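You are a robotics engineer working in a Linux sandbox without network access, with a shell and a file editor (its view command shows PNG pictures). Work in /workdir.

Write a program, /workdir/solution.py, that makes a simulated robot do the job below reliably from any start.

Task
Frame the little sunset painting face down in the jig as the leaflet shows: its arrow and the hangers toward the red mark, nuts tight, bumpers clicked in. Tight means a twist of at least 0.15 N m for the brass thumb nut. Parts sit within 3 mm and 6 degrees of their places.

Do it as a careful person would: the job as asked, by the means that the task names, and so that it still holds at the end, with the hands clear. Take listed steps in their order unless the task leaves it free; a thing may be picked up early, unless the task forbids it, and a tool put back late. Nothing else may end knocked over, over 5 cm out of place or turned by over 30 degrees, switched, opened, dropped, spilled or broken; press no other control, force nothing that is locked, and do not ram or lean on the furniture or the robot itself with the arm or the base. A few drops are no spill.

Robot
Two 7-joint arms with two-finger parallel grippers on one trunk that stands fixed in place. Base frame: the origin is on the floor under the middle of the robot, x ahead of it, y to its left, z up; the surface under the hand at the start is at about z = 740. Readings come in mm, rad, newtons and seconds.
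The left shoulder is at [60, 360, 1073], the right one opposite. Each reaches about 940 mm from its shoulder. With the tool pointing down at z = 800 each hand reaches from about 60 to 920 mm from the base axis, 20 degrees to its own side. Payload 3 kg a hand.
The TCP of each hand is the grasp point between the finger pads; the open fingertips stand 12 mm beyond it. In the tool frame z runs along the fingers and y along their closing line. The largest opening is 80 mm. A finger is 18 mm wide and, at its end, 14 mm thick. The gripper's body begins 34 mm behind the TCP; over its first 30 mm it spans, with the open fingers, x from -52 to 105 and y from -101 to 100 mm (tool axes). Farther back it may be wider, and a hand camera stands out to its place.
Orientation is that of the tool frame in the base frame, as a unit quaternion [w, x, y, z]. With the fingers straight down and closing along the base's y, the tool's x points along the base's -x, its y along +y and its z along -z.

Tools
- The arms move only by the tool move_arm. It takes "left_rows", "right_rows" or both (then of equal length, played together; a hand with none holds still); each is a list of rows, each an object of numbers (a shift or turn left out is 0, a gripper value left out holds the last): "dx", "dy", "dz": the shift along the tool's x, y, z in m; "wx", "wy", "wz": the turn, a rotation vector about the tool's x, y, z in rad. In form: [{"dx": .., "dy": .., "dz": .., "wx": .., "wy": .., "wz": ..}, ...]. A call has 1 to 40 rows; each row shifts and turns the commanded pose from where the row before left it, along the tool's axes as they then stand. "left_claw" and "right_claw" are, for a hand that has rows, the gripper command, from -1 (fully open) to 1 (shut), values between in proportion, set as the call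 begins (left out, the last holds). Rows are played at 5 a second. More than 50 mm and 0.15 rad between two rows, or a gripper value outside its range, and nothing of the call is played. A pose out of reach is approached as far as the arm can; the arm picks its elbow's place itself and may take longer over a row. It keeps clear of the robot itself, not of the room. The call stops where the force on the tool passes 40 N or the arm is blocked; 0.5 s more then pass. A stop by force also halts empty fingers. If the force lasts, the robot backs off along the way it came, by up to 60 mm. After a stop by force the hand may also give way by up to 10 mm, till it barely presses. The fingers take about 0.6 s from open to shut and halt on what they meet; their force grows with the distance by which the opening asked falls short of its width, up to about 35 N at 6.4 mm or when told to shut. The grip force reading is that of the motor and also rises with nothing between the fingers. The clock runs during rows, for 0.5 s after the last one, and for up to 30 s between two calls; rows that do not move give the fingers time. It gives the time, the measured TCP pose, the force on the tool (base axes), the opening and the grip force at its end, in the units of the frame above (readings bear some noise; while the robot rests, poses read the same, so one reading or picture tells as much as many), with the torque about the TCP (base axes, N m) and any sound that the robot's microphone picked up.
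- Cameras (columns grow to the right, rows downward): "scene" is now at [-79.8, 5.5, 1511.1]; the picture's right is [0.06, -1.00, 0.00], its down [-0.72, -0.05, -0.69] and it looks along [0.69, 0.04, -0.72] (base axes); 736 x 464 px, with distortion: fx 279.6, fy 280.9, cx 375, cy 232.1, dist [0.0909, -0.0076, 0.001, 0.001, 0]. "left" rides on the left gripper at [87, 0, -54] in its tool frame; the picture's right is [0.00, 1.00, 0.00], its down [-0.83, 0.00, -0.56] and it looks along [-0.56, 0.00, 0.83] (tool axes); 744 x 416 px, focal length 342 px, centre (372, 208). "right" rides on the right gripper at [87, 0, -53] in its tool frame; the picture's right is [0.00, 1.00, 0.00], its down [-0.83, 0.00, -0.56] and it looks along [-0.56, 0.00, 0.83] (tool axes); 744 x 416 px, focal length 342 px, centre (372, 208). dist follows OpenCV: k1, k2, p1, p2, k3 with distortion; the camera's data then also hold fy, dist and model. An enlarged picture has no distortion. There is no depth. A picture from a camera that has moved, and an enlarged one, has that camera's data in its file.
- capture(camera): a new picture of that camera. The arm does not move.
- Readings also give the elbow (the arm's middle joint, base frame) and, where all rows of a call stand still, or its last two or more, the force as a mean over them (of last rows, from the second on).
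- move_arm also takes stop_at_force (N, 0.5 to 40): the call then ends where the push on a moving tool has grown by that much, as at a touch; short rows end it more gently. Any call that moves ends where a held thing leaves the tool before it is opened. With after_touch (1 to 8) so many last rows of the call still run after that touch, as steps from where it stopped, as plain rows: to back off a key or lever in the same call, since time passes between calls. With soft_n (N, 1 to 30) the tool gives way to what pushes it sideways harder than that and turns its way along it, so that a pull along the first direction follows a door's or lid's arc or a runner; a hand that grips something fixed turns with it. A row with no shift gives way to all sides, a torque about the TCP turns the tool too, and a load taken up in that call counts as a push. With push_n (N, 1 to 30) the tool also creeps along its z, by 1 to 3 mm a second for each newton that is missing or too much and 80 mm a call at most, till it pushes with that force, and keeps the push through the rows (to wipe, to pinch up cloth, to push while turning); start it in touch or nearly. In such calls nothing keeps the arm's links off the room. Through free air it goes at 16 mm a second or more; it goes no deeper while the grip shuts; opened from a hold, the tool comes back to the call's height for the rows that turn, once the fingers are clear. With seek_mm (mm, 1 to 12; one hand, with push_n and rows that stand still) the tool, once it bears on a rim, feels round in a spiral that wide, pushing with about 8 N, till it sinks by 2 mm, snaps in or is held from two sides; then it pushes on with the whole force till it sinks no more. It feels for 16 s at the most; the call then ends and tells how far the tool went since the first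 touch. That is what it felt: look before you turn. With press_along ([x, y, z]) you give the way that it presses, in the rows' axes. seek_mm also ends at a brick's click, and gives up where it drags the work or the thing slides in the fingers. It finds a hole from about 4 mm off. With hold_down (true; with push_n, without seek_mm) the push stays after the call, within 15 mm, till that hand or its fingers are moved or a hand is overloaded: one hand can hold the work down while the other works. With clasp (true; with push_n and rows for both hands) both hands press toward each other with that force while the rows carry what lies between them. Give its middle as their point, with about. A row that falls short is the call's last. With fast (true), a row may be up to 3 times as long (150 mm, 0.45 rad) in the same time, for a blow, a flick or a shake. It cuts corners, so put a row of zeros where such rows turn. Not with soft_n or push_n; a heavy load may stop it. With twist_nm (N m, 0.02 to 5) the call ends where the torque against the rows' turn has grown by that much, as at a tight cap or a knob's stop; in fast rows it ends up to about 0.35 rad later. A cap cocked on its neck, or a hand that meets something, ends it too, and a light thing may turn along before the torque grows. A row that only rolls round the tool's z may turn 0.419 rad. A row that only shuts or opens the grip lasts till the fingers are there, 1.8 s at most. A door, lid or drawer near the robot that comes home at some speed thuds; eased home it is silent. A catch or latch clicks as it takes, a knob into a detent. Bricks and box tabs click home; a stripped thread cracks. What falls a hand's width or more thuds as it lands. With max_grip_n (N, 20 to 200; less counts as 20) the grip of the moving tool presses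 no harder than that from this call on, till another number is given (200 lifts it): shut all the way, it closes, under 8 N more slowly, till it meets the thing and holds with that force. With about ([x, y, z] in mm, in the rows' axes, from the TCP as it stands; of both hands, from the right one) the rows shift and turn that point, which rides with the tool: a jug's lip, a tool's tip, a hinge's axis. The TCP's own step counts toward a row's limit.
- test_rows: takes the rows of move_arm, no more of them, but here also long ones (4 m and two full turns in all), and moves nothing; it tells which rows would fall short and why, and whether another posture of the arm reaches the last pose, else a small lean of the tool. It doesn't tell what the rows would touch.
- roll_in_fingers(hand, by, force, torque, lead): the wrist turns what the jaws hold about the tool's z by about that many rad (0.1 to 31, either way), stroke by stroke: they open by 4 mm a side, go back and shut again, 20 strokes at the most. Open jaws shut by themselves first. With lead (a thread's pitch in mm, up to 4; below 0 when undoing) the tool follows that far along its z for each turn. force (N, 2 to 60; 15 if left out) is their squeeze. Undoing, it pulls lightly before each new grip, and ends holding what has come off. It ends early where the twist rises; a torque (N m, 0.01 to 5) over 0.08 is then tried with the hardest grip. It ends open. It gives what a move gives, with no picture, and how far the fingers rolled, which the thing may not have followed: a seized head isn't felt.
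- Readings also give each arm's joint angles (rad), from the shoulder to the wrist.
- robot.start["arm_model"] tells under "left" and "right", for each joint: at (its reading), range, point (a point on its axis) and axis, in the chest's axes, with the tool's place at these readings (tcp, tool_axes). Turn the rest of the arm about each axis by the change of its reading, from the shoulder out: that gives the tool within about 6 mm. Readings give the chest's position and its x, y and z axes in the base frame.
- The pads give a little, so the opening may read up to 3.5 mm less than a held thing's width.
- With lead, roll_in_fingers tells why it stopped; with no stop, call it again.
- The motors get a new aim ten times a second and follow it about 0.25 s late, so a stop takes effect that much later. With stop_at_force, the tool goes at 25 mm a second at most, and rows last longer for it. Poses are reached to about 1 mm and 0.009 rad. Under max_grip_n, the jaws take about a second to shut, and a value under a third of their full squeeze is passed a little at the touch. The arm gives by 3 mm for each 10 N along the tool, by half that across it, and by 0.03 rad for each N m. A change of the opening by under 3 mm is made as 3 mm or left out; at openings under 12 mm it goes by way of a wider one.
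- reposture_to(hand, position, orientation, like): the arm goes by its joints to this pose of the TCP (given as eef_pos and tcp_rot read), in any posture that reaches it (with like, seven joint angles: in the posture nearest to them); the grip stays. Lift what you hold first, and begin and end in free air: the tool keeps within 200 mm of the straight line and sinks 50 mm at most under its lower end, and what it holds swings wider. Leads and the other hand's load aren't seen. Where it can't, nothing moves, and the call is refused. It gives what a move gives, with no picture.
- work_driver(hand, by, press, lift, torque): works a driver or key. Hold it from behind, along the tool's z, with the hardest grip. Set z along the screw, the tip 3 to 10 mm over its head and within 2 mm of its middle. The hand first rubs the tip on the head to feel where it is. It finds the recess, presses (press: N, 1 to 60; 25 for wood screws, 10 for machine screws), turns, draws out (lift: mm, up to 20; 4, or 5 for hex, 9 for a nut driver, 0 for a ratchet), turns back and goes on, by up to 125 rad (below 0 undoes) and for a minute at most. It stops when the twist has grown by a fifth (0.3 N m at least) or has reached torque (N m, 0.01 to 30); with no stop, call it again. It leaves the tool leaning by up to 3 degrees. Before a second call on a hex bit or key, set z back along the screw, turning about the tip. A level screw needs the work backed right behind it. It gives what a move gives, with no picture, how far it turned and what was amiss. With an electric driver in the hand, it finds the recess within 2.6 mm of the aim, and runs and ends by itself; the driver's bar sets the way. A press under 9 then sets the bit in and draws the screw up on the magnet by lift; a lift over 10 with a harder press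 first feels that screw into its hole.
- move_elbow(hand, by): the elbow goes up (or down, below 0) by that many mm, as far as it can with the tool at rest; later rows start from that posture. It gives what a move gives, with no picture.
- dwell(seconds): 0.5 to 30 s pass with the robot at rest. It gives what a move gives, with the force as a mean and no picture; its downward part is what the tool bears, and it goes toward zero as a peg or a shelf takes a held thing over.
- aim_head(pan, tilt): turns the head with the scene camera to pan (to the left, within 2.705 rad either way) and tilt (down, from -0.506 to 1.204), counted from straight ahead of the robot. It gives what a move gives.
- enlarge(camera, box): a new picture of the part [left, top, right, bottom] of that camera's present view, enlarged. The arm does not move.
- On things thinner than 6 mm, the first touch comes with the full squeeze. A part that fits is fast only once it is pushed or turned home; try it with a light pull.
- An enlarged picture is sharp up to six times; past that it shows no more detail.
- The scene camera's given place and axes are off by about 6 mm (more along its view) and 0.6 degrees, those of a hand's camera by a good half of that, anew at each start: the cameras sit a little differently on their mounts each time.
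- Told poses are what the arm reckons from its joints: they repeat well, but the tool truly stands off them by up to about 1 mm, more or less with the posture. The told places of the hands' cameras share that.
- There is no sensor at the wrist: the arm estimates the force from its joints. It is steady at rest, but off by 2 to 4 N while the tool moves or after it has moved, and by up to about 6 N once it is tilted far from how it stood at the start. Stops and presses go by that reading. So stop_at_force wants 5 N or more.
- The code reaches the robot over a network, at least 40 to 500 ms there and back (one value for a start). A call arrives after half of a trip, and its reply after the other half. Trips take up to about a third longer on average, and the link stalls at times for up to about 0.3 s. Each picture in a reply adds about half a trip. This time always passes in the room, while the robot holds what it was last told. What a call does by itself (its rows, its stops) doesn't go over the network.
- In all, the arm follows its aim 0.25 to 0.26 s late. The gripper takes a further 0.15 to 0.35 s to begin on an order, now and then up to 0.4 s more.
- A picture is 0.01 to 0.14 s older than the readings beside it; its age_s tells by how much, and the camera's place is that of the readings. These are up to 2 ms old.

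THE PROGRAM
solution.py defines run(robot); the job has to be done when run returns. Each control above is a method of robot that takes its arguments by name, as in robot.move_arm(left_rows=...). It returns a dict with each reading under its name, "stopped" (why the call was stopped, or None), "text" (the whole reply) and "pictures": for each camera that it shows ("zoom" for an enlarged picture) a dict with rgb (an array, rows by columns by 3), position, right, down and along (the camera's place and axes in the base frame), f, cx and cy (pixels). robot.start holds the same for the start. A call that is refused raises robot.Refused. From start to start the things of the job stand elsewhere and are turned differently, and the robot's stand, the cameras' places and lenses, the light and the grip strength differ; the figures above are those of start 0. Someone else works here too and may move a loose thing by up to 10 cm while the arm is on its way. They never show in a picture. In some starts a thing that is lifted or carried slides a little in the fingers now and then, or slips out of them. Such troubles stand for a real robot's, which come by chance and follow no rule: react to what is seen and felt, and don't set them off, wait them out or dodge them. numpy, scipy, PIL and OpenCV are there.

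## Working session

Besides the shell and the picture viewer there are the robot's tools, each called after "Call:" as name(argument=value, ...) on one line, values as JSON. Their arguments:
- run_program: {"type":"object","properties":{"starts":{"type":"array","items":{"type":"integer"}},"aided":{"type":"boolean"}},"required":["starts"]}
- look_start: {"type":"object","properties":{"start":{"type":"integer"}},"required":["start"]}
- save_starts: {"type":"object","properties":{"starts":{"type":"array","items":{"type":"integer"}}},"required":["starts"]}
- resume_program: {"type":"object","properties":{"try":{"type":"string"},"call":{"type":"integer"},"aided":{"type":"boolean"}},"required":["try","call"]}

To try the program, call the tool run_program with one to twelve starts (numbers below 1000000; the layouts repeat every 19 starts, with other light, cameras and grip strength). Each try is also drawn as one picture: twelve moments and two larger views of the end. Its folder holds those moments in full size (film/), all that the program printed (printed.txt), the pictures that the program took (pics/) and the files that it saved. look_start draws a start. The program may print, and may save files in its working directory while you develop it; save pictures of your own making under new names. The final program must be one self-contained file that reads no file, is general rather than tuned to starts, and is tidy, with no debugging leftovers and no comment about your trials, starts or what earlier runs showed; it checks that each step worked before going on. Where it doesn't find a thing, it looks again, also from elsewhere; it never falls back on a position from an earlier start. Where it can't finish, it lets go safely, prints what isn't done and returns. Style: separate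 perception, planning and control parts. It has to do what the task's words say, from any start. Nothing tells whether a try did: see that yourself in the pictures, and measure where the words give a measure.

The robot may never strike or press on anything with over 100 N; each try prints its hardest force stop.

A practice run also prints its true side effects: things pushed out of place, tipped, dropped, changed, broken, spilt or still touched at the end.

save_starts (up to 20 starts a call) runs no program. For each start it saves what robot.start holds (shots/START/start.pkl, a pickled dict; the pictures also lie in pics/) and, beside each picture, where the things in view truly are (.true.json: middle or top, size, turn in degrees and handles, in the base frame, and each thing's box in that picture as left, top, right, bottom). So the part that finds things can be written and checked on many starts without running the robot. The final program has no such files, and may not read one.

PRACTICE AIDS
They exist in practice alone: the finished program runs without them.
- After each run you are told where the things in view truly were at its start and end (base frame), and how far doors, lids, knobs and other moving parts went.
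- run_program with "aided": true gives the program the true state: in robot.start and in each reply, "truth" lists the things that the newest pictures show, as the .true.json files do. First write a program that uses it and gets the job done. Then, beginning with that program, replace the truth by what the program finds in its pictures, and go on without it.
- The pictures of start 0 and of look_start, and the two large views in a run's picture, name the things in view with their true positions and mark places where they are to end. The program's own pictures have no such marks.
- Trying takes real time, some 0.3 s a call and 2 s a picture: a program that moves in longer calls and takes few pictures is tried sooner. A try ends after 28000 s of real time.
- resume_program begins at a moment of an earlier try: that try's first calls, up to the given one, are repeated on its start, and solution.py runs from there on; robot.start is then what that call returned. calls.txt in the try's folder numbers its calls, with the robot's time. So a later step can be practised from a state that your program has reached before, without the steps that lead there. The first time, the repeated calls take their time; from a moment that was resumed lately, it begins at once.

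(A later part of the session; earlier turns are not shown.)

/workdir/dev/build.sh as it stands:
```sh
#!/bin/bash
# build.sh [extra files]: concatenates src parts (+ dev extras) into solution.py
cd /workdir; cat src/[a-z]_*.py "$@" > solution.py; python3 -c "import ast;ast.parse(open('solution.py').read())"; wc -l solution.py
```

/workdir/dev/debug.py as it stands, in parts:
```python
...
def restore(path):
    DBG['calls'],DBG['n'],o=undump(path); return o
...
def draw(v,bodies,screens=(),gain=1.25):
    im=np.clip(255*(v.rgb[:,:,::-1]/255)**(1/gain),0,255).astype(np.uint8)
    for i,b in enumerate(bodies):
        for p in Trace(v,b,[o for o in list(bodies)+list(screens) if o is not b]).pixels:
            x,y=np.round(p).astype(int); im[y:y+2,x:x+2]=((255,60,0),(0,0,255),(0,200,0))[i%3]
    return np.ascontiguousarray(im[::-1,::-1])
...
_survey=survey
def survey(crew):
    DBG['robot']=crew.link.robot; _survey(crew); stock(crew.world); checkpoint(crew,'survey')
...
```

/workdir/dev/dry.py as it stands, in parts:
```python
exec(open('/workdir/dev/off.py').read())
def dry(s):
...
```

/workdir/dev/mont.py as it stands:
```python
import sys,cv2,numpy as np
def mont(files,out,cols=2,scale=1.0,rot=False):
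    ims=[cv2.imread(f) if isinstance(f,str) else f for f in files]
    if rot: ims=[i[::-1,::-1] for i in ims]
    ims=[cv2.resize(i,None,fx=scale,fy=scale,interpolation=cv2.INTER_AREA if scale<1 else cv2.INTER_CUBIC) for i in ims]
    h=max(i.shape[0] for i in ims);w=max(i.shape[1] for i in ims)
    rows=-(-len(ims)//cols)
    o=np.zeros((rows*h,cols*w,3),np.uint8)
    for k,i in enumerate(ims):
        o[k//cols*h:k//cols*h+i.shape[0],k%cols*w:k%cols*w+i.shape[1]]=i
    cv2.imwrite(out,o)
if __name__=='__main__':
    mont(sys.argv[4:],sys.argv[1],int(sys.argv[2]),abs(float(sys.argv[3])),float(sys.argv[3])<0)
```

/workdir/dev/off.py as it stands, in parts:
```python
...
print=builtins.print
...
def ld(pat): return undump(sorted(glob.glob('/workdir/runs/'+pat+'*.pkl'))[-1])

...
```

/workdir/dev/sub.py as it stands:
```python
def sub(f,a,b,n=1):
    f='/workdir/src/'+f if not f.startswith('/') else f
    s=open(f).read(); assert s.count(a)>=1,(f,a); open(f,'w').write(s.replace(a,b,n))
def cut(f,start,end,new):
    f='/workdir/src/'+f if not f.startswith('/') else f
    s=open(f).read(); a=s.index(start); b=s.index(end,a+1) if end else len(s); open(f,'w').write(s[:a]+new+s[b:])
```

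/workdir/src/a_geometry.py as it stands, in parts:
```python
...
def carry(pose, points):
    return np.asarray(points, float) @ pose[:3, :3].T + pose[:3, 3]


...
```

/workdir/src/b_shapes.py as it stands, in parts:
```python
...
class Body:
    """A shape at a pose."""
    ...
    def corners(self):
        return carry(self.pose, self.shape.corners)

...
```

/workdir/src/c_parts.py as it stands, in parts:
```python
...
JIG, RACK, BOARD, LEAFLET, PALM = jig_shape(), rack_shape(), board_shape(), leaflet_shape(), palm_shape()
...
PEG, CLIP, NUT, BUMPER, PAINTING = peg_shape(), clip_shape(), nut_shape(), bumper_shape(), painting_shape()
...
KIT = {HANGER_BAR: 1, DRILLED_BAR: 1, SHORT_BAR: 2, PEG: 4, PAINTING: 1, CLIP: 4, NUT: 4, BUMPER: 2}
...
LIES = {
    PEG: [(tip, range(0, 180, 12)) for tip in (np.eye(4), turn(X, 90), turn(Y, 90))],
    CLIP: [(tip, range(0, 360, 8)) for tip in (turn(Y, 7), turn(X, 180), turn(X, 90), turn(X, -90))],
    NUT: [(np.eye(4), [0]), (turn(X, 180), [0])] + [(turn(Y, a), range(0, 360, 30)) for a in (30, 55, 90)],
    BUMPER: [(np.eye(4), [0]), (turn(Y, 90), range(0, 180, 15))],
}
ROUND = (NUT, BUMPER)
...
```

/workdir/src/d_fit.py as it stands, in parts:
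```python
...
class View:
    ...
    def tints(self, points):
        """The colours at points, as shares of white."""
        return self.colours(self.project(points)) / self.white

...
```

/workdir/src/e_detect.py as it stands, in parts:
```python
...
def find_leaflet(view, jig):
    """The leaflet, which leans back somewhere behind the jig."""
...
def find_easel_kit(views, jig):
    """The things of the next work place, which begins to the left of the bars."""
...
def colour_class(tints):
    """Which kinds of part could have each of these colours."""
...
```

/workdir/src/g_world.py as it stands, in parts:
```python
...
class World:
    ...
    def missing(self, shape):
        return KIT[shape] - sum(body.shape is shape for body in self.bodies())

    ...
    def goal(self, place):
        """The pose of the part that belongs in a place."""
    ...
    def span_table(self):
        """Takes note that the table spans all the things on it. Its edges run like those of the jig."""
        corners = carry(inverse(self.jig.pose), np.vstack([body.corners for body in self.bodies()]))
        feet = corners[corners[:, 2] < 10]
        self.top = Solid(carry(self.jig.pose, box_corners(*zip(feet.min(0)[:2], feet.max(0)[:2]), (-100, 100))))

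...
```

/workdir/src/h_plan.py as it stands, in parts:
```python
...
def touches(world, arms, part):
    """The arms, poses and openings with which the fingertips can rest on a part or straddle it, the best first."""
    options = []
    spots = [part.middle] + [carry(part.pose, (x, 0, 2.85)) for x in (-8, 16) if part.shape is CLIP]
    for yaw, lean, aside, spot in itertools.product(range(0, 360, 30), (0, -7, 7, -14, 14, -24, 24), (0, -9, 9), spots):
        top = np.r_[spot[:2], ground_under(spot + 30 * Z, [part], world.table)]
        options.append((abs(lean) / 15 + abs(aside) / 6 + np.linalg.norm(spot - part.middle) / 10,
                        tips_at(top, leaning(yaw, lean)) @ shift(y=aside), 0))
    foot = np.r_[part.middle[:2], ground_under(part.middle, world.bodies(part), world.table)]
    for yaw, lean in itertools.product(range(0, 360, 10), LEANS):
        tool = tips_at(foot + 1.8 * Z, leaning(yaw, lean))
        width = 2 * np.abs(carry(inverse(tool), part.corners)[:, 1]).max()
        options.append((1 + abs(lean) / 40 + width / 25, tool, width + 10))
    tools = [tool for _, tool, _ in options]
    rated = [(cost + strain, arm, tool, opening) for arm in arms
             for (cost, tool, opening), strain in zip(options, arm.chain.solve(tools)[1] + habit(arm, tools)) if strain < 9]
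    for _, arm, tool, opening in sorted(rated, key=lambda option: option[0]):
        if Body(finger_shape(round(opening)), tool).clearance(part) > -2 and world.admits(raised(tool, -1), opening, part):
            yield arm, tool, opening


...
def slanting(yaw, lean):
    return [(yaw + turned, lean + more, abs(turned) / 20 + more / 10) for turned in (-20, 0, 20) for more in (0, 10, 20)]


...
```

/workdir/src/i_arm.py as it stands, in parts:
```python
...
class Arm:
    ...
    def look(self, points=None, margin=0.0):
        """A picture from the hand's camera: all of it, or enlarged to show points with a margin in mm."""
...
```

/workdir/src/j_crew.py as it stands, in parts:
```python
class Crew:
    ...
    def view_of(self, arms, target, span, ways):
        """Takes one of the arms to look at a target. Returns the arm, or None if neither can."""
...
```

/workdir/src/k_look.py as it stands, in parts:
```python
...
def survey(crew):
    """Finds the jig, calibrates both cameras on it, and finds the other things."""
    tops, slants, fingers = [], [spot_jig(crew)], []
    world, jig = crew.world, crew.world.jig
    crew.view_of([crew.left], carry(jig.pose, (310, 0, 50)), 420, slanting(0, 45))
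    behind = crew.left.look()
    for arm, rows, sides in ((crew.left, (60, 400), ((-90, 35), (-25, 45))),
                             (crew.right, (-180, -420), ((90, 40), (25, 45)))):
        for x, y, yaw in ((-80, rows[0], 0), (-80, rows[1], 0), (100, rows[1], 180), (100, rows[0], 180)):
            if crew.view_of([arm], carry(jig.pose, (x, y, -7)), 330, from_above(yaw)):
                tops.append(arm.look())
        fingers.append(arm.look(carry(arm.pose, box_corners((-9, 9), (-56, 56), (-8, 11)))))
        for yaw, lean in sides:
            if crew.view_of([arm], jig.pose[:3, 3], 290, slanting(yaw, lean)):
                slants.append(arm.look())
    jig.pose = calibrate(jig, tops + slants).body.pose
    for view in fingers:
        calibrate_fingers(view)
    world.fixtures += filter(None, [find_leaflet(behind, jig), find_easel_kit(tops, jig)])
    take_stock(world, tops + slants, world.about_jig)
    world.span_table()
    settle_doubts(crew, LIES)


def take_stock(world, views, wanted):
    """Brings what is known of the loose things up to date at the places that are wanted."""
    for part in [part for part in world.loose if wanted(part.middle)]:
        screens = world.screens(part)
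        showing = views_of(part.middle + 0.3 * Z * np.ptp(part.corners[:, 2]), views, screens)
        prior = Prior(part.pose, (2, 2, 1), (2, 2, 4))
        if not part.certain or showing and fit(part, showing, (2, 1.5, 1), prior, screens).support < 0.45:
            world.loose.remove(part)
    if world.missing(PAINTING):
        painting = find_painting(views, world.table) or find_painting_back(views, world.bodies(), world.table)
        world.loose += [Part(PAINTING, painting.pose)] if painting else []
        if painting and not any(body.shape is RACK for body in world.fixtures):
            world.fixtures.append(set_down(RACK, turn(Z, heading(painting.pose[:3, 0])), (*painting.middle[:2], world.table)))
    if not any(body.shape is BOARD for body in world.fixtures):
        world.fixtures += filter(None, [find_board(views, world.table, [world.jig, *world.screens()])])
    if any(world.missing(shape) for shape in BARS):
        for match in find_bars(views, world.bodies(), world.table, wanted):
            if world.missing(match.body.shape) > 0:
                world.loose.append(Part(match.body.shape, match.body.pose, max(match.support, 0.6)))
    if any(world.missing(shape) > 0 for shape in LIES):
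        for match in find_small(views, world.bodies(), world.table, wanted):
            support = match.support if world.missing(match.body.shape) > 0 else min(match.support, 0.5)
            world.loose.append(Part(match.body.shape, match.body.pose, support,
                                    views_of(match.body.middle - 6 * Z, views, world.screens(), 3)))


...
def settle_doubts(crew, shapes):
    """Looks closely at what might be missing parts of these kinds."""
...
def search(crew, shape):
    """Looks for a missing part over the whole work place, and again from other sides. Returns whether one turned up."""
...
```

```bash
cd /workdir && cat > /tmp/e.py <<'E'
import sys; sys.path.insert(0,'/workdir/dev')
from sub import *
sub('h_plan.py','''        options.append((abs(lean) / 15 + abs(aside) / 6 + np.linalg.norm(spot - part.middle) / 10,
''','''        options.append((2 * (part.shape in ROUND) + abs(lean) / 15 + abs(aside) / 6 + np.linalg.norm(spot - part.middle) / 10,
''')
sub('g_world.py','return KIT[shape] - sum','return KIT.get(shape, 1) - sum')
sub('k_look.py','''    world.fixtures += filter(None, [find_leaflet(behind, jig), find_easel_kit(tops, jig)])
    take_stock(world, tops + slants, world.about_jig)
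    world.span_table()
    settle_doubts(crew, LIES)
''','''    world.fixtures += filter(None, [spot_leaflet(crew), find_easel_kit(tops, jig)])
    take_stock(world, tops + slants, world.about_jig)
    world.span_table()
    for shape in (PAINTING, BOARD):
        if world.missing(shape):
            search(crew, shape)
    settle_doubts(crew, LIES)
''')
sub('k_look.py','''    crew.view_of([crew.left], carry(jig.pose, (310, 0, 50)), 420, slanting(0, 45))
    behind = crew.left.look()
''','')
sub('k_look.py','''def survey(crew):''','''def spot_leaflet(crew):
    """Looks for the leaflet from one place after another. Returns it, or None."""
    jig = crew.world.jig
    for arm, aside, span, yaw in ((crew.left, 0, 420, 0), (crew.right, -60, 460, 20), (crew.left, 80, 460, -10)):
        if crew.view_of([arm], carry(jig.pose, (310, aside, 50)), span, slanting(yaw, 45)):
            leaflet = find_leaflet(arm.look(), jig)
            if leaflet:
                return leaflet
    return None


def survey(crew):''')
sub('k_look.py','''    if not any(body.shape is BOARD for body in world.fixtures):
''','''    if world.missing(BOARD):
''')
sub('k_look.py','''        if painting and not any(body.shape is RACK for body in world.fixtures):
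''','''        if painting and world.missing(RACK):
''')
E
python3 /tmp/e.py; dev/build.sh dev/debug.py
```

```text
3004 solution.py
```

Call:
run_program(starts=[40,42,43,44,45,46,48])

```text
start 40: the program ran to its end; ended at 1711 s after 892 calls; force stops 0; side effects: none; picture: runs/042_start40/film.png
truly, at the start (base frame, mm): hanger frame bar middle [630.0, 457.0, 760.0], turned 2.0 degrees; drilled frame bar middle [703.0, 296.0, 760.0], turned -8.0 degrees; short frame bar middle [732.0, 371.0, 760.0], turned -1.0 degrees; short frame bar middle [732.0, 552.0, 760.0], turned -23.0 degrees; yellow bow-tie peg middle [836.0, 27.0, 746.0], turned 113.0 degrees; white canvas clip middle [830.0, -59.0, 743.0], turned -72.0 degrees; yellow bow-tie peg middle [535.0, -190.0, 754.0], turned 39.0 degrees; white canvas clip middle [499.0, 80.0, 743.0], turned -108.0 degrees; yellow bow-tie peg middle [673.0, -387.0, 746.0], turned 33.0 degrees; white canvas clip middle [512.0, 19.0, 743.0], turned 159.0 degrees; yellow bow-tie peg middle [615.0, -109.0, 754.0], turned 93.0 degrees; white canvas clip middle [571.0, -183.0, 751.0], turned 171.0 degrees; little sunset painting middle [791.0, -208.0, 780.0], turned -91.0 degrees; brass thumb nut middle [509.0, 158.0, 745.0], turned -74.0 degrees; brass thumb nut middle [833.0, 72.0, 745.0], turned 10.0 degrees; brass thumb nut middle [663.0, -308.0, 753.0], turned -166.0 degrees
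truly, at the end (base frame, mm): hanger frame bar middle [749.0, 105.0, 772.0], turned 90.0 degrees; drilled frame bar middle [601.0, 104.0, 772.0], turned -90.0 degrees; short frame bar middle [675.0, 205.0, 772.0], turned 180.0 degrees; short frame bar middle [675.0, 4.0, 772.0], turned 0.0 degrees; yellow bow-tie peg middle [749.0, 4.0, 766.0], turned -136.0 degrees; white canvas clip middle [675.0, 5.0, 773.0], turned 4.0 degrees; yellow bow-tie peg middle [600.0, 205.0, 766.0], turned 45.0 degrees; white canvas clip middle [748.0, 105.0, 773.0], turned 90.0 degrees; yellow bow-tie peg middle [600.0, 4.0, 766.0], turned 136.0 degrees; white canvas clip middle [602.0, 104.0, 773.0], turned -90.0 degrees; white canvas clip middle [675.0, 204.0, 773.0], turned 178.0 degrees; little sunset painting middle [675.0, 104.0, 765.0], turned 90.0 degrees; brass thumb nut middle [752.0, 105.0, 784.0], turned -135.0 degrees; brass thumb nut middle [675.0, 208.0, 784.0], turned -48.0 degrees; brass thumb nut middle [598.0, 104.0, 784.0], turned 177.0 degrees; brass thumb nut middle [675.0, 1.0, 784.0], turned 166.0 degrees
Setback: the hanger bar is not where it was.
The painting is framed.
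END calls=892 t=1710.6 real=2560 setbacks=1

start 42: the program ran to its end; ended at 2222 s after 1112 calls; force stops 0; side effects: none; picture: runs/042_start42/film.png
truly, at the start (base frame, mm): hanger frame bar middle [509.0, 302.0, 760.0], turned 6.0 degrees; drilled frame bar middle [556.0, 151.0, 760.0], turned -5.0 degrees; short frame bar middle [535.0, 216.0, 760.0], turned 176.0 degrees; short frame bar middle [397.0, 405.0, 760.0], turned 167.0 degrees; yellow bow-tie peg middle [633.0, -176.0, 746.0], turned -160.0 degrees; white canvas clip middle [612.0, -496.0, 743.0], turned 107.0 degrees; yellow bow-tie peg middle [499.0, -519.0, 746.0], turned -54.0 degrees; white canvas clip middle [427.0, -524.0, 743.0], turned 41.0 degrees; yellow bow-tie peg middle [488.0, -294.0, 746.0], turned 109.0 degrees; white canvas clip middle [342.0, 3.0, 750.0], turned -48.0 degrees; yellow bow-tie peg middle [603.0, -222.0, 746.0], turned -105.0 degrees; white canvas clip middle [409.0, -324.0, 751.0], turned -149.0 degrees; little sunset painting middle [579.0, -342.0, 780.0], turned -89.0 degrees; brass thumb nut middle [337.0, -487.0, 750.0], turned -9.0 degrees; brass thumb nut middle [351.0, -312.0, 753.0], turned 40.0 degrees; brass thumb nut middle [347.0, -176.0, 749.0], turned 56.0 degrees
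truly, at the end (base frame, mm): hanger frame bar middle [549.0, -46.0, 772.0], turned 90.0 degrees; drilled frame bar middle [401.0, -46.0, 772.0], turned -90.0 degrees; short frame bar middle [475.0, 54.0, 772.0], turned -180.0 degrees; short frame bar middle [475.0, -146.0, 772.0], turned 0.0 degrees; yellow bow-tie peg middle [400.0, 54.0, 766.0], turned -135.0 degrees; white canvas clip middle [548.0, -46.0, 773.0], turned 92.0 degrees; yellow bow-tie peg middle [550.0, -146.0, 766.0], turned 45.0 degrees; white canvas clip middle [475.0, -144.0, 773.0], turned 0.0 degrees; yellow bow-tie peg middle [400.0, -146.0, 766.0], turned 136.0 degrees; white canvas clip middle [402.0, -45.0, 773.0], turned -90.0 degrees; yellow bow-tie peg middle [550.0, 55.0, 766.0], turned -46.0 degrees; white canvas clip middle [476.0, 54.0, 773.0], turned -176.0 degrees; little sunset painting middle [475.0, -46.0, 765.0], turned 90.0 degrees; brass thumb nut middle [552.0, -46.0, 784.0], turned 140.0 degrees; brass thumb nut middle [475.0, -149.0, 784.0], turned 42.0 degrees; brass thumb nut middle [475.0, 57.0, 784.0], turned 141.0 degrees
Setback: the peg is not in its place.
Setback: the clip slipped out of the fingers.
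Setback: the clip is not where it was.
Setback: the clip slipped out of the fingers.
Setback: something is in the way of the clip.
Setback: the clip is not where it was.
The painting is framed.
END calls=1112 t=2222.3 real=2986 setbacks=6

start 43: the program ran to its end; ended at 1680 s after 1009 calls; force stops 0; side effects: none; picture: runs/042_start43/film.png
truly, at the start (base frame, mm): hanger frame bar middle [498.0, 395.0, 760.0], turned -178.0 degrees; drilled frame bar middle [580.0, 257.0, 760.0], turned -3.0 degrees; short frame bar middle [605.0, 320.0, 760.0], turned 7.0 degrees; short frame bar middle [555.0, 472.0, 760.0], turned -178.0 degrees; yellow bow-tie peg middle [408.0, 144.0, 746.0], turned 119.0 degrees; white canvas clip middle [422.0, -7.0, 743.0], turned 118.0 degrees; yellow bow-tie peg middle [499.0, -343.0, 754.0], turned -49.0 degrees; white canvas clip middle [642.0, -45.0, 755.0], turned 67.0 degrees; yellow bow-tie peg middle [439.0, -116.0, 746.0], turned 16.0 degrees; white canvas clip middle [557.0, -334.0, 756.0], turned 13.0 degrees; yellow bow-tie peg middle [608.0, -194.0, 746.0], turned 149.0 degrees; white canvas clip middle [592.0, 101.0, 755.0], turned -11.0 degrees; little sunset painting middle [713.0, -174.0, 780.0], turned -95.0 degrees; brass thumb nut middle [398.0, -68.0, 745.0], turned 119.0 degrees; brass thumb nut middle [721.0, 36.0, 745.0], turned 65.0 degrees; brass thumb nut middle [615.0, -407.0, 745.0], turned 114.0 degrees
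truly, at the end (base frame, mm): hanger frame bar middle [649.0, 54.0, 772.0], turned 90.0 degrees; drilled frame bar middle [501.0, 55.0, 772.0], turned -90.0 degrees; short frame bar middle [575.0, 155.0, 772.0], turned 179.0 degrees; short frame bar middle [575.0, -45.0, 772.0], turned 0.0 degrees; white canvas clip middle [575.0, 153.0, 773.0], turned 179.0 degrees; yellow bow-tie peg middle [649.0, -46.0, 766.0], turned -135.0 degrees; white canvas clip middle [502.0, 56.0, 773.0], turned -90.0 degrees; yellow bow-tie peg middle [500.0, 155.0, 766.0], turned -135.0 degrees; white canvas clip middle [574.0, -45.0, 773.0], turned 2.0 degrees; yellow bow-tie peg middle [500.0, -45.0, 766.0], turned 135.0 degrees; white canvas clip middle [648.0, 54.0, 773.0], turned 91.0 degrees; little sunset painting middle [575.0, 54.0, 765.0], turned 90.0 degrees; brass thumb nut middle [652.0, 54.0, 784.0], turned 95.0 degrees; brass thumb nut middle [575.0, 158.0, 784.0], turned -13.0 degrees; brass thumb nut middle [575.0, -48.0, 784.0], turned -179.0 degrees; brass thumb nut middle [498.0, 55.0, 784.0], turned 136.0 degrees
Setback: the clip is not where it was.
Setback: the short bar is not where it was.
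Setback: the peg slipped out of the fingers.
The painting is framed.
END calls=1009 t=1680.5 real=2523 setbacks=3

start 44: the program ran to its end; ended at 1650 s after 940 calls; force stops 0; side effects: none; picture: runs/042_start44/film.png
truly, at the start (base frame, mm): hanger frame bar middle [657.0, 332.0, 760.0], turned -3.0 degrees; drilled frame bar middle [589.0, 184.0, 760.0], turned -172.0 degrees; short frame bar middle [627.0, 261.0, 760.0], turned 6.0 degrees; short frame bar middle [640.0, 418.0, 760.0], turned 10.0 degrees; yellow bow-tie peg middle [556.0, -210.0, 754.0], turned 27.0 degrees; white canvas clip middle [447.0, -196.0, 743.0], turned 151.0 degrees; yellow bow-tie peg middle [744.0, -171.0, 746.0], turned -145.0 degrees; white canvas clip middle [447.0, -335.0, 743.0], turned 24.0 degrees; yellow bow-tie peg middle [449.0, -262.0, 746.0], turned 94.0 degrees; white canvas clip middle [514.0, -193.0, 748.0], turned 156.0 degrees; yellow bow-tie peg middle [475.0, -91.0, 746.0], turned 45.0 degrees; white canvas clip middle [544.0, -380.0, 751.0], turned -52.0 degrees; little sunset painting middle [743.0, -316.0, 780.0], turned -93.0 degrees; brass thumb nut middle [523.0, -470.0, 745.0], turned 80.0 degrees; brass thumb nut middle [540.0, -429.0, 753.0], turned 45.0 degrees; brass thumb nut middle [464.0, -16.0, 745.0], turned -164.0 degrees
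truly, at the end (base frame, mm): hanger frame bar middle [700.0, 4.0, 772.0], turned 90.0 degrees; drilled frame bar middle [551.0, 4.0, 772.0], turned -90.0 degrees; short frame bar middle [625.0, 104.0, 772.0], turned 179.0 degrees; short frame bar middle [625.0, -95.0, 772.0], turned 0.0 degrees; yellow bow-tie peg middle [700.0, -96.0, 766.0], turned 45.0 degrees; white canvas clip middle [625.0, 104.0, 773.0], turned 178.0 degrees; yellow bow-tie peg middle [550.0, 105.0, 766.0], turned -131.0 degrees; white canvas clip middle [552.0, 5.0, 773.0], turned -90.0 degrees; yellow bow-tie peg middle [550.0, -96.0, 766.0], turned 136.0 degrees; white canvas clip middle [698.0, 4.0, 773.0], turned 91.0 degrees; yellow bow-tie peg middle [700.0, 104.0, 766.0], turned 136.0 degrees; white canvas clip middle [625.0, -94.0, 773.0], turned 0.0 degrees; little sunset painting middle [625.0, 4.0, 765.0], turned 90.0 degrees; brass thumb nut middle [625.0, -98.0, 784.0], turned 124.0 degrees; brass thumb nut middle [548.0, 4.0, 784.0], turned 51.0 degrees; brass thumb nut middle [625.0, 107.0, 784.0], turned 123.0 degrees
Setback: the drilled bar is not where it was.
The painting is framed.
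END calls=940 t=1650.3 real=2324 setbacks=1

start 45: the program ran to its end; ended at 1769 s after 994 calls; force stops 0; side effects: none; picture: runs/042_start45/film.png
truly, at the start (base frame, mm): hanger frame bar middle [513.0, 469.0, 760.0], turned 157.0 degrees; drilled frame bar middle [535.0, 358.0, 760.0], turned 0.0 degrees; short frame bar middle [695.0, 224.0, 760.0], turned -93.0 degrees; short frame bar middle [616.0, 614.0, 760.0], turned 24.0 degrees; yellow bow-tie peg middle [674.0, -18.0, 746.0], turned 82.0 degrees; white canvas clip middle [665.0, -289.0, 743.0], turned 7.0 degrees; yellow bow-tie peg middle [461.0, -307.0, 746.0], turned -36.0 degrees; white canvas clip middle [407.0, -11.0, 753.0], turned 162.0 degrees; yellow bow-tie peg middle [373.0, 178.0, 746.0], turned 136.0 degrees; white canvas clip middle [573.0, 168.0, 755.0], turned -84.0 degrees; yellow bow-tie peg middle [521.0, -16.0, 746.0], turned -18.0 degrees; white canvas clip middle [571.0, 118.0, 755.0], turned 24.0 degrees; little sunset painting middle [650.0, -172.0, 780.0], turned -95.0 degrees; brass thumb nut middle [466.0, -21.0, 750.0], turned -172.0 degrees; brass thumb nut middle [584.0, -25.0, 745.0], turned -119.0 degrees; brass thumb nut middle [508.0, -321.0, 745.0], turned -99.0 degrees
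truly, at the end (base frame, mm): hanger frame bar middle [598.0, 155.0, 772.0], turned 90.0 degrees; drilled frame bar middle [451.0, 156.0, 772.0], turned -90.0 degrees; short frame bar middle [525.0, 255.0, 772.0], turned 180.0 degrees; short frame bar middle [524.0, 55.0, 772.0], turned 0.0 degrees; yellow bow-tie peg middle [450.0, 256.0, 766.0], turned 45.0 degrees; white canvas clip middle [524.0, 56.0, 773.0], turned 0.0 degrees; yellow bow-tie peg middle [599.0, 54.0, 766.0], turned -135.0 degrees; white canvas clip middle [525.0, 255.0, 773.0], turned 177.0 degrees; yellow bow-tie peg middle [450.0, 55.0, 766.0], turned 133.0 degrees; white canvas clip middle [452.0, 156.0, 773.0], turned -89.0 degrees; white canvas clip middle [597.0, 155.0, 773.0], turned 91.0 degrees; little sunset painting middle [524.0, 155.0, 765.0], turned 90.0 degrees; brass thumb nut middle [601.0, 155.0, 784.0], turned 165.0 degrees; brass thumb nut middle [525.0, 258.0, 784.0], turned 161.0 degrees; brass thumb nut middle [524.0, 52.0, 784.0], turned -28.0 degrees; brass thumb nut middle [448.0, 156.0, 784.0], turned 82.0 degrees
Setback: the peg is not where it was.
Setback: the peg sits askew in the fingers.
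The painting is framed.
END calls=994 t=1768.8 real=2535 setbacks=2

start 46: the program ran to its end; ended at 1573 s after 958 calls; force stops 1, the hardest at 40 N; side effects: none; picture: runs/042_start46/film.png
truly, at the start (base frame, mm): hanger frame bar middle [518.0, 500.0, 760.0], turned -3.0 degrees; drilled frame bar middle [538.0, 346.0, 760.0], turned 6.0 degrees; short frame bar middle [470.0, 420.0, 760.0], turned -179.0 degrees; short frame bar middle [623.0, 608.0, 760.0], turned 0.0 degrees; yellow bow-tie peg middle [685.0, -46.0, 746.0], turned 130.0 degrees; white canvas clip middle [560.0, -315.0, 743.0], turned -15.0 degrees; yellow bow-tie peg middle [371.0, -260.0, 751.0], turned 6.0 degrees; white canvas clip middle [737.0, -59.0, 743.0], turned 68.0 degrees; yellow bow-tie peg middle [615.0, -27.0, 746.0], turned 0.0 degrees; white canvas clip middle [459.0, -52.0, 751.0], turned 67.0 degrees; yellow bow-tie peg middle [372.0, -292.0, 746.0], turned 138.0 degrees; white canvas clip middle [363.0, -83.0, 747.0], turned -70.0 degrees; little sunset painting middle [626.0, -171.0, 780.0], turned -88.0 degrees; brass thumb nut middle [375.0, 9.0, 745.0], turned -161.0 degrees; brass thumb nut middle [610.0, -276.0, 745.0], turned 59.0 degrees; brass thumb nut middle [346.0, -180.0, 745.0], turned -175.0 degrees
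truly, at the end (base frame, mm): hanger frame bar middle [600.0, 156.0, 772.0], turned 90.0 degrees; drilled frame bar middle [451.0, 155.0, 772.0], turned -90.0 degrees; short frame bar middle [525.0, 255.0, 772.0], turned -180.0 degrees; short frame bar middle [525.0, 55.0, 772.0], turned 0.0 degrees; white canvas clip middle [525.0, 57.0, 773.0], turned 0.0 degrees; yellow bow-tie peg middle [450.0, 255.0, 766.0], turned -135.0 degrees; white canvas clip middle [526.0, 254.0, 773.0], turned 179.0 degrees; yellow bow-tie peg middle [450.0, 55.0, 766.0], turned -45.0 degrees; white canvas clip middle [452.0, 156.0, 773.0], turned -90.0 degrees; yellow bow-tie peg middle [600.0, 55.0, 766.0], turned -136.0 degrees; white canvas clip middle [599.0, 155.0, 773.0], turned 91.0 degrees; little sunset painting middle [525.0, 155.0, 765.0], turned 90.0 degrees; brass thumb nut middle [603.0, 156.0, 784.0], turned -167.0 degrees; brass thumb nut middle [448.0, 155.0, 784.0], turned 118.0 degrees; brass thumb nut middle [525.0, 258.0, 784.0], turned 116.0 degrees; brass thumb nut middle [525.0, 52.0, 784.0], turned 142.0 degrees
Setback: the drilled bar slipped out of the fingers.
Setback: the peg is not in its place.
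The painting is framed.
END calls=958 t=1572.8 real=2407 setbacks=2

start 48: the program ran to its end; ended at 1615 s after 870 calls; force stops 0; side effects: none; picture: runs/042_start48/film.png
truly, at the start (base frame, mm): hanger frame bar middle [726.0, 446.0, 760.0], turned 3.0 degrees; drilled frame bar middle [715.0, 300.0, 760.0], turned -8.0 degrees; short frame bar middle [606.0, 366.0, 760.0], turned -1.0 degrees; short frame bar middle [766.0, 568.0, 760.0], turned -15.0 degrees; yellow bow-tie peg middle [522.0, 107.0, 746.0], turned 155.0 degrees; white canvas clip middle [528.0, 266.0, 743.0], turned 132.0 degrees; yellow bow-tie peg middle [586.0, -101.0, 754.0], turned -25.0 degrees; white canvas clip middle [541.0, -212.0, 748.0], turned -103.0 degrees; yellow bow-tie peg middle [550.0, -358.0, 746.0], turned -166.0 degrees; white canvas clip middle [740.0, -79.0, 743.0], turned -154.0 degrees; yellow bow-tie peg middle [813.0, -363.0, 746.0], turned 133.0 degrees; white canvas clip middle [500.0, -88.0, 743.0], turned -84.0 degrees; little sunset painting middle [803.0, -237.0, 780.0], turned -91.0 degrees; brass thumb nut middle [533.0, 56.0, 745.0], turned -105.0 degrees; brass thumb nut middle [635.0, -370.0, 745.0], turned 3.0 degrees; brass thumb nut middle [489.0, -243.0, 745.0], turned -59.0 degrees
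truly, at the end (base frame, mm): hanger frame bar middle [750.0, 105.0, 772.0], turned 90.0 degrees; drilled frame bar middle [601.0, 104.0, 772.0], turned -90.0 degrees; short frame bar middle [676.0, 204.0, 772.0], turned -180.0 degrees; short frame bar middle [676.0, 5.0, 772.0], turned 0.0 degrees; white canvas clip middle [748.0, 105.0, 773.0], turned 90.0 degrees; yellow bow-tie peg middle [601.0, 204.0, 766.0], turned -135.0 degrees; white canvas clip middle [676.0, 204.0, 773.0], turned 179.0 degrees; yellow bow-tie peg middle [751.0, 4.0, 766.0], turned -137.0 degrees; white canvas clip middle [676.0, 6.0, 773.0], turned 0.0 degrees; yellow bow-tie peg middle [601.0, 4.0, 766.0], turned 135.0 degrees; white canvas clip middle [602.0, 105.0, 773.0], turned -89.0 degrees; little sunset painting middle [675.0, 104.0, 765.0], turned 90.0 degrees; brass thumb nut middle [753.0, 105.0, 784.0], turned -163.0 degrees; brass thumb nut middle [676.0, 2.0, 784.0], turned 56.0 degrees; brass thumb nut middle [676.0, 207.0, 784.0], turned -13.0 degrees; brass thumb nut middle [598.0, 104.0, 784.0], turned -121.0 degrees
The painting is framed.
END calls=870 t=1614.4 real=2178 setbacks=0
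```

```bash
cd /workdir && for s in 40 42 43 44 45 46 48; do echo == $s; grep -h " nut .* clip \|screw\|HEARD" runs/042_start$s/log.txt | cut -c1-60 | tr '\n' ';' | sed 's/the twist at the wrist rose to the//g; s/  */ /g'; echo; done
```

```text
== 40
 nut 4.8 clip 0.6 1.06; screw 0.3 True ; nut -0.08 clip 0.89 3.57; nut 5.03 clip 0.84 0.87; screw 0.3 True ; nut 0.29 clip 0.74 0.82; nut 5.12 clip 0.74 2.3; screw 0.3 True ; nut -0.51 clip 0.73 3.03; nut 5.21 clip 0.78 0.31; screw 0.3 True ; nut 0.24 clip 0.82 0.56;HEARD[843] snap;HEARD[886] snap;
== 42
HEARD[525] thud; nut 4.95 clip 0.88 0.88; screw 0.3 True ; nut 0.09 clip 0.48 0.36; nut 5.05 clip 0.84 0.08; screw 0.3 True ; nut 0.2 clip 0.83 0.43; nut 5.15 clip 0.89 0.07; screw 0.3 True ; nut 0.43 clip 0.91 1.63; nut 4.87 clip 0.7 0.18; screw 0.3 True ; nut -0.07 clip 0.71 3.79;HEARD[1062] snap;HEARD[1106] snap;
== 43
 nut 4.71 clip 0.9 0.2; screw 0.3 True ; nut -0.16 clip 0.9 2.51; nut 4.89 clip 0.83 0.03; screw 0.3 True ; nut 0.14 clip 0.81 0.2; nut 4.74 clip 0.86 1.1; screw 0.3 True ; nut -0.04 clip 0.86 1.79; nut 4.95 clip 0.82 1.85; screw 0.3 True ; nut 0.49 clip 0.84 0.58;HEARD[957] snap;HEARD[1003] snap;
== 44
 nut 4.74 clip 0.85 0.25; screw 0.3 True ; nut 0.12 clip 0.87 0.05; nut 4.92 clip 0.83 0.28; screw 0.3 True ; nut 0.27 clip 0.82 0.15; nut 4.98 clip 0.78 1.13; screw 0.3 True ; nut 0.07 clip 0.87 1.19; nut 4.95 clip 0.53 3.15; nut 4.99 clip 0.81 0.05; screw 0.3 True ; nut 0.09 clip 0.8 0.61;HEARD[871] snap;HEARD[934] snap;
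== 45
 nut 4.68 clip 0.84 0.27; screw 0.3 True ; nut -0.07 clip 0.86 0.64; nut 4.84 clip 0.81 0.13; screw 0.3 True ; nut -0.02 clip 0.81 0.04; nut 4.99 clip 0.83 1.06; screw 0.3 True ; nut 0.23 clip 0.85 2.32; nut 5.84 clip 0.83 0.57; screw 0.3 True ; nut 1.42 clip 0.79 1.26;HEARD[942] snap;HEARD[988] snap;
== 46
 nut 5.26 clip 0.83 0.84; screw 0.3 True ; nut 0.29 clip 0.85 0.73; nut 5.11 clip 0.81 0.43; screw 0.3 True ; nut 0.31 clip 0.81 0.35; nut 5.27 clip 0.83 0.43; screw 0.3 True ; nut 0.13 clip 0.83 0.39; nut 4.72 clip 0.83 0.49; screw 0.3 True ; nut -0.48 clip 0.84 0.21;HEARD[893] snap;HEARD[952] snap;
== 48
 nut 4.84 clip 0.82 0.12; screw 0.3 True ; nut -0.05 clip 0.92 0.14; nut 5.1 clip 0.84 0.43; screw 0.3 True ; nut 0.39 clip 0.8 0.01; nut 4.27 clip 0.71 0.05; screw 0.3 True ; nut -0.46 clip 0.69 0.26; nut 5.07 clip 0.8 0.25; screw 0.3 True ; nut 0.15 clip 0.77 0.53;HEARD[817] snap;HEARD[864] snap;
```

View /workdir/runs/042_start42/film.png

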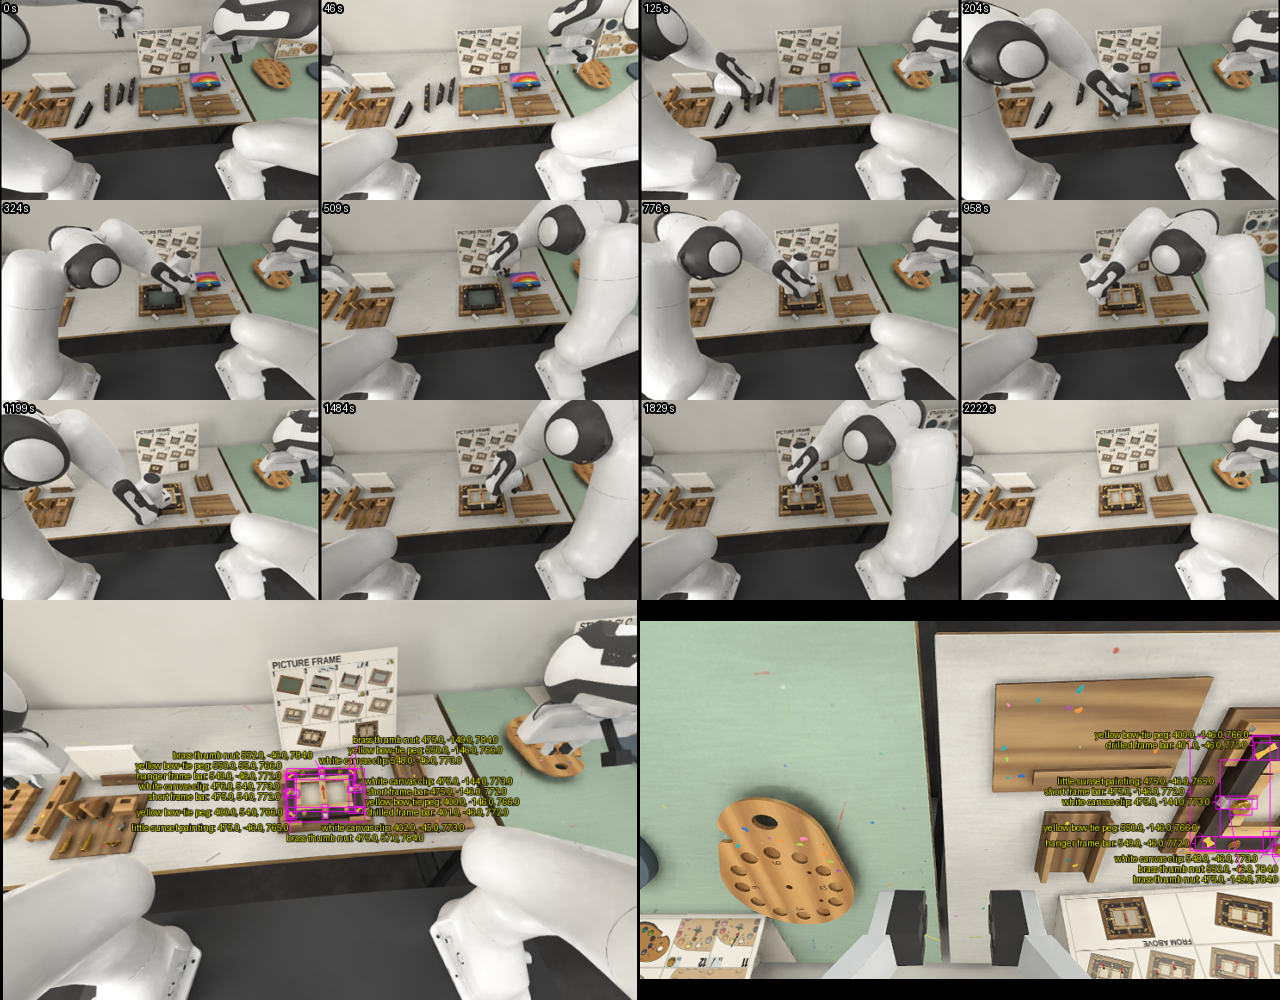

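```bash
cd /workdir && for s in 42 45 46; do echo == $s; grep -B8 -A3 "Setback\|40 N" runs/042_start$s/log.txt | cut -c1-118 | head -88; done
```

```text
== 42
  enter True [0.12 0.15 0.07] 9.21 0.2
  d039_sighted_hanger_bar s=0.66 [-0.3  0.1  0.  -0.  -0.   0.1]
  d040_sighted_short_bar s=0.85 [ 0.1  0.1 -0.   0.  -0.  -0.2]
  seated 0.0
  pressed -0.03
  d041_sighted_hanger_bar s=0.73 [ 0.2  0.4 -0.  -0.   0.  -0.1]
  d042_sighted_short_bar s=0.88 [ 0.1 -0.  -0.   0.  -0.   0. ]
[225 d42] ! [549.  54. 766.]
Setback: the peg is not in its place.
  pressed 0.22
  d045_sighted_hanger_bar s=0.86 [ 0.4 -0.8 -0.  -0.   0.   0.1]
  d046_sighted_short_bar s=0.86 [-0.6  0.1  0.  -0.   0.   0.1]
--
CHECKPOINT painting call 404 t=784.2 real=1177
[404 d91] clip [ 426. -524.  742.] right lean 7 w14 -> ('clip', 3)
  d092_examine_clip s=0.89 [ 0.3 -0.4  0.  -0.   0.   0.4]
  d093_examine_clip s=0.94 [ 0.4 -0.2  0.  -0.  -0.   0.1]
  closed 12.9 14 [ 0.31  0.   -0.33]
  d094_load_clip s=0.84 [-0.1  0.  -0.   0.  -0.1  0.1]
STOP[417] reposture_to stopped (right hand): the held thing left the tool; the commanded pose is now the measured one
[418 d94] ! [ 460. -466.  863.]
Setback: the clip slipped out of the fingers.
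[426 d96] clip [ 611. -497.  742.] right lean 7 w14 -> ('clip', 0)
  d097_examine_clip s=0.89 [ 0.3 -0.7  0.  -0.  -0.   0.2]
  d098_examine_clip s=0.96 [-0.5 -0.2 -0.1 -0.  -0.   0.1]
--
  enter True [0.25 0.46 0.07] 14.87 0.7
  d110_sighted_short_bar s=0.89 [-1.3 -0.2 -0.   0.   0.  -0. ]
  d111_seated_clip s=0.98 [ 0.4 -0.6  0.9 -0.1 -1.  -0. ]
  seated 0.92
[493 d111] clip [ 458. -505.  745.] right lean 0 w14 -> (array([ 553., -471.,  745.]), 0)
  d112_examine_clip s=0.90 [-0.5  0.4  0.   0.   0.  -0.1]
  d113_examine_clip s=0.03 [-4.   3.4 -0.  -0.  -0.   5.5]
[499 d113] ! [ 458. -504.  745.]
Setback: the clip is not where it was.
[508 d115] clip [ 407. -520.  745.] right lean 46 w42 -> (array([ 638., -500.,  750.]), 12)
  d116_examine_clip s=0.83 [ -1.2   0.3   2.3 179.7  -0.4  11. ]
[511 d116] clip [ 408. -519.  742.] right lean 7 w14 -> ('clip', 3)
--
[514 d117] clip [ 408. -520.  745.] right lean 46 w42 -> (array([ 638., -500.,  750.]), 12)
  d118_examine_clip s=0.80 [ 0.1  0.3  0.   0.  -0.   0.2]
  d119_examine_clip s=0.90 [-0.2  0.2 -0.  -0.   0.  -0.1]
  closed 40.9 42 [-1.15 -0.    1.06]
  d120_load_clip s=0.82 [ 0.2  1.2 -1.2  4.9 -0.3 -0.3]
STOP[525] reposture_to stopped (right hand): the held thing left the tool; the commanded pose is now the measured one
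HEARD[525] thud
[526 d120] ! [ 533. -521.  862.]
Setback: the clip slipped out of the fingers.
[534 d122] clip [ 617. -479.  747.] right lean 0 w14 -> (array([ 593., -473.,  748.]), 10)
  d123_examine_clip s=0.94 [  9.   -0.3  -4.5  -4.1  16.8 179.1]
[537 d123] clip [ 618. -478.  742.] right lean 7 w14 -> ('clip', 3)
--
  enter True [-0.16 -0.11 -0.16] 14.37 -0.3
  d129_sighted_short_bar s=0.76 [-0.2  0.1 -0.   0.  -0.   0. ]
  d130_seated_clip s=0.92 [-0.9 -0.4  0.6  0.4  0.5 -0.3]
  seated 0.65
[566 d130] clip [341.   3. 749.] left lean 36 w14 -> (array([486., 183., 744.]), 6)
  d131_examine_clip s=0.90 [ 0.7 -0.1 -0.1  2.5 -1.  -0.2]
  d132_examine_clip s=0.94 [-0.6  0.3 -1.   2.2  0.6  0.2]
[574 d132] ! [341.   3. 747.]
Setback: something is in the way of the clip.
[585 d134] clip [341.   3. 747.] left lean 36 w14 -> (array([486., 183., 743.]), 2)
  d135_examine_clip s=0.95 [ 0.2 -0.1 -0.7 -0.1  0.3  0. ]
[588 d135] DRAG clip [341.   3. 747.] left lean 0 o0
  d136_examine_clip s=0.77 [ 0.  -0.1  2.  -1.9 -1.9 -0.6]
  touch 1.86 -1.5 [-1.   1.5  6.8] 0.0
  dragged [-33.26   8.95  -1.24] [-33.81   9.06   0.  ] [ 1.5 -1.  -1.4]
  d137_examine_clip s=0.44 [  16.9  -11.3    5.7    4.5  122.2 -122.5]
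[601 d137] ! [308.  12. 742.]
Setback: the clip is not where it was.
[611 d139] clip [333.   1. 742.] right lean 0 w14 -> (array([ 622., -240.,  743.]), 0)
  d140_examine_clip s=0.91 [-0.1  0.4 -0.  -0.   0.   0.2]
  d141_examine_clip s=0.96 [-0.1  0.1 -0.   0.  -0.   0. ]
== 45
  seated 0.0
  pressed -0.14
  d038_sighted_short_bar s=0.65 [ 0.1 -0.2 -0.  -0.   0.   0. ]
  d039_sighted_hanger_bar s=0.70 [-0.9 -0.7 -0.  -0.  -0.  -0.6]
[218 d39] peg [674. -18. 747.] left lean 0 w10 -> ('peg', 0)
  d040_examine_peg s=0.91 [ 0.  -0.6  0.  -0.   0.   0.2]
  d041_examine_peg s=0.00 [-0.4  0.  -0.   0.  -0.  -0.3]
[225 d41] ! [674. -18. 747.]
Setback: the peg is not where it was.
[236 d43] peg [665. -75. 747.] left lean 24 w10 -> ('peg', 0)
  d044_examine_peg s=0.88 [ 0.   0.1  0.  -0.  -0.  -1.7]
  d045_examine_peg s=0.84 [ 0.2 -0.2 -0.   0.  -0.   1.1]
  closed 10.1 10.5 [-0.76  0.    1.08]
  d046_load_peg s=0.32 [ 1.2  0.1  4.  -0.1 -2.  -0.2]
[245 d46] ! [665. -74. 785.]
  d047_examine_peg s=0.72 [ 4.1  0.6  0.  -0.  -0.  -0.7]
Setback: the peg sits askew in the fingers.
[263 d49] peg [521. -16. 747.] left lean 0 w22 -> ('peg', 0)
  d050_examine_peg s=0.92 [-0.9 -0.6  0.   0.  -0.  -0.3]
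  d051_examine_peg s=0.87 [0.  0.3 0.  0.  0.  0. ]
== 46
  d005_seated_hanger_bar s=0.88 [ 0.7 -0.5 -0.  -0.  -0.  -0. ]
  result 0.88 [ 0.71 -0.46 -0.   -0.   -0.01 -0.05]
[68 d5] drilled bar [539. 347. 760.] left lean 0 w26 -> ('bar', 2)
  d006_examine_drilled_bar s=0.93 [-0.5 -0.6  0.2 -0.   0.   0. ]
  d007_examine_drilled_bar s=0.91 [-0.2  0.   0.   0.  -0.  -0. ]
  closed 25.6 26.0 [-0.31  0.   -0.56]
STOP[77] move_arm stopped in row 3 (left hand): the held thing left the tool; the commanded pose is now the measured o
[78 d7] ! [539. 346. 801.]
Setback: the drilled bar slipped out of the fingers.
[87 d9] drilled bar [538. 346. 761.] left lean 0 w26 -> ('bar', 2)
  d010_examine_drilled_bar s=0.94 [-0.6 -0.  -0.4 -0.   0.   0. ]
  d011_examine_drilled_bar s=0.90 [-0.1 -0.   0.   0.  -0.   0. ]
--
  enter True [ 0.21 -0.04 -0.23] 8.79 -1.1
  d031_sighted_short_bar s=0.70 [ 0.5 -0.2 -0.   0.   0.   0. ]
  d032_sighted_hanger_bar s=0.65 [-0.8 -0.5 -0.  -0.  -0.  -0.1]
  seated 0.0
  pressed -0.34
  d033_sighted_short_bar s=0.68 [-0.1  0.2 -0.  -0.   0.  -0. ]
  d034_sighted_hanger_bar s=0.77 [ 0.8  0.4 -0.  -0.  -0.   0.2]
[195 d34] ! [601.  54. 766.]
Setback: the peg is not in its place.
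  pressed 0.73
  d037_sighted_short_bar s=0.80 [ 0.6  0.3  0.  -0.  -0.  -0. ]
  d038_sighted_hanger_bar s=0.91 [-0.2 -1.  -0.   0.  -0.  -0.1]
--
  d063_examine_peg s=0.94 [-0.2  0.3 -0.  -0.   0.   0.1]
  d064_examine_peg s=0.93 [ 0.2 -0.2  0.  -0.  -0.  -0.1]
  closed 10.3 10.5 [0.46 0.   0.2 ]
  d065_load_peg s=0.92 [ 1.   0.2  0.  -0.  -0.   0.1]
  d066_load_peg s=0.97 [-1.5 -0.1  1.2  0.   0.3  0.2]
  d067_sighted_short_bar s=0.72 [ 1.7 -0.   0.   0.  -0.   0.4]
  d068_sighted_drilled_bar s=0.83 [-0.9 -0.6  0.   0.  -0.   0.1]
  enter True [-0.55 -0.06  0.05] 9.11 -0.5
STOP[332] move_arm stopped in row 2 (left hand): the force on the tool passed its limit at 40 N (the readings are from
  d069_sighted_short_bar s=0.72 [ 0.2  0.2 -0.   0.   0.  -0. ]
  d070_sighted_drilled_bar s=0.87 [ 0.   0.2 -0.   0.  -0.   0. ]
  seated 0.0
```

```bash
cd /workdir && cat > /tmp/t1.py <<'E'
exec(open('/workdir/dev/off.py').read())
ims=[]
for s,n,k in ((42,41,0),(46,33,3),(42,39,0),(46,31,3)):
    crew=restore(f'/workdir/runs/042_start{s}/ck_pegs.pkl'); w=crew.world
    v,(b,)=ld(f'042_start{s}/d{n:03d}')
    g=Body(PEG,w.goal(('peg',k))); pts=g.inner; pts[:,2]=g.corners[:,2].max()
    t=v.tints(pts); print(s,n,v.white,np.median(t,0),colour_class(t)[PEG].mean(), np.percentile(t[:,2]/t[:,1],[10,50,90]),np.percentile(t[:,1]/t[:,0],[10,50,90]))
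    ims.append(draw(v,[g],gain=1))
for s,n in ((45,46),(42,116)):
    v,bs=ld(f'042_start{s}/d{n:03d}'); ims.append(draw(v,bs,gain=1))
mont(ims,'/tmp/m.jpg',2,0.8)
E
python3 /tmp/t1.py
```

```text
42 41 [222.24 213.81 207.38] [0.93 0.8  0.5 ] 0.4153846153846154 [0.42 0.62 0.69] [0.79 0.86 0.88]
46 33 [157.17 153.54 143.83] [1.39 1.2  0.77] 0.43846153846153846 [0.51 0.63 0.67] [0.81 0.87 0.88]
42 39 [247.07 238.4  232.09] [0.96 0.82 0.45] 0.9307692307692308 [0.51 0.55 0.6 ] [0.82 0.85 0.86]
46 31 [141.61 137.34 131.28] [1.51 1.29 0.68] 1.0 [0.45 0.52 0.56] [0.83 0.86 0.87]
```

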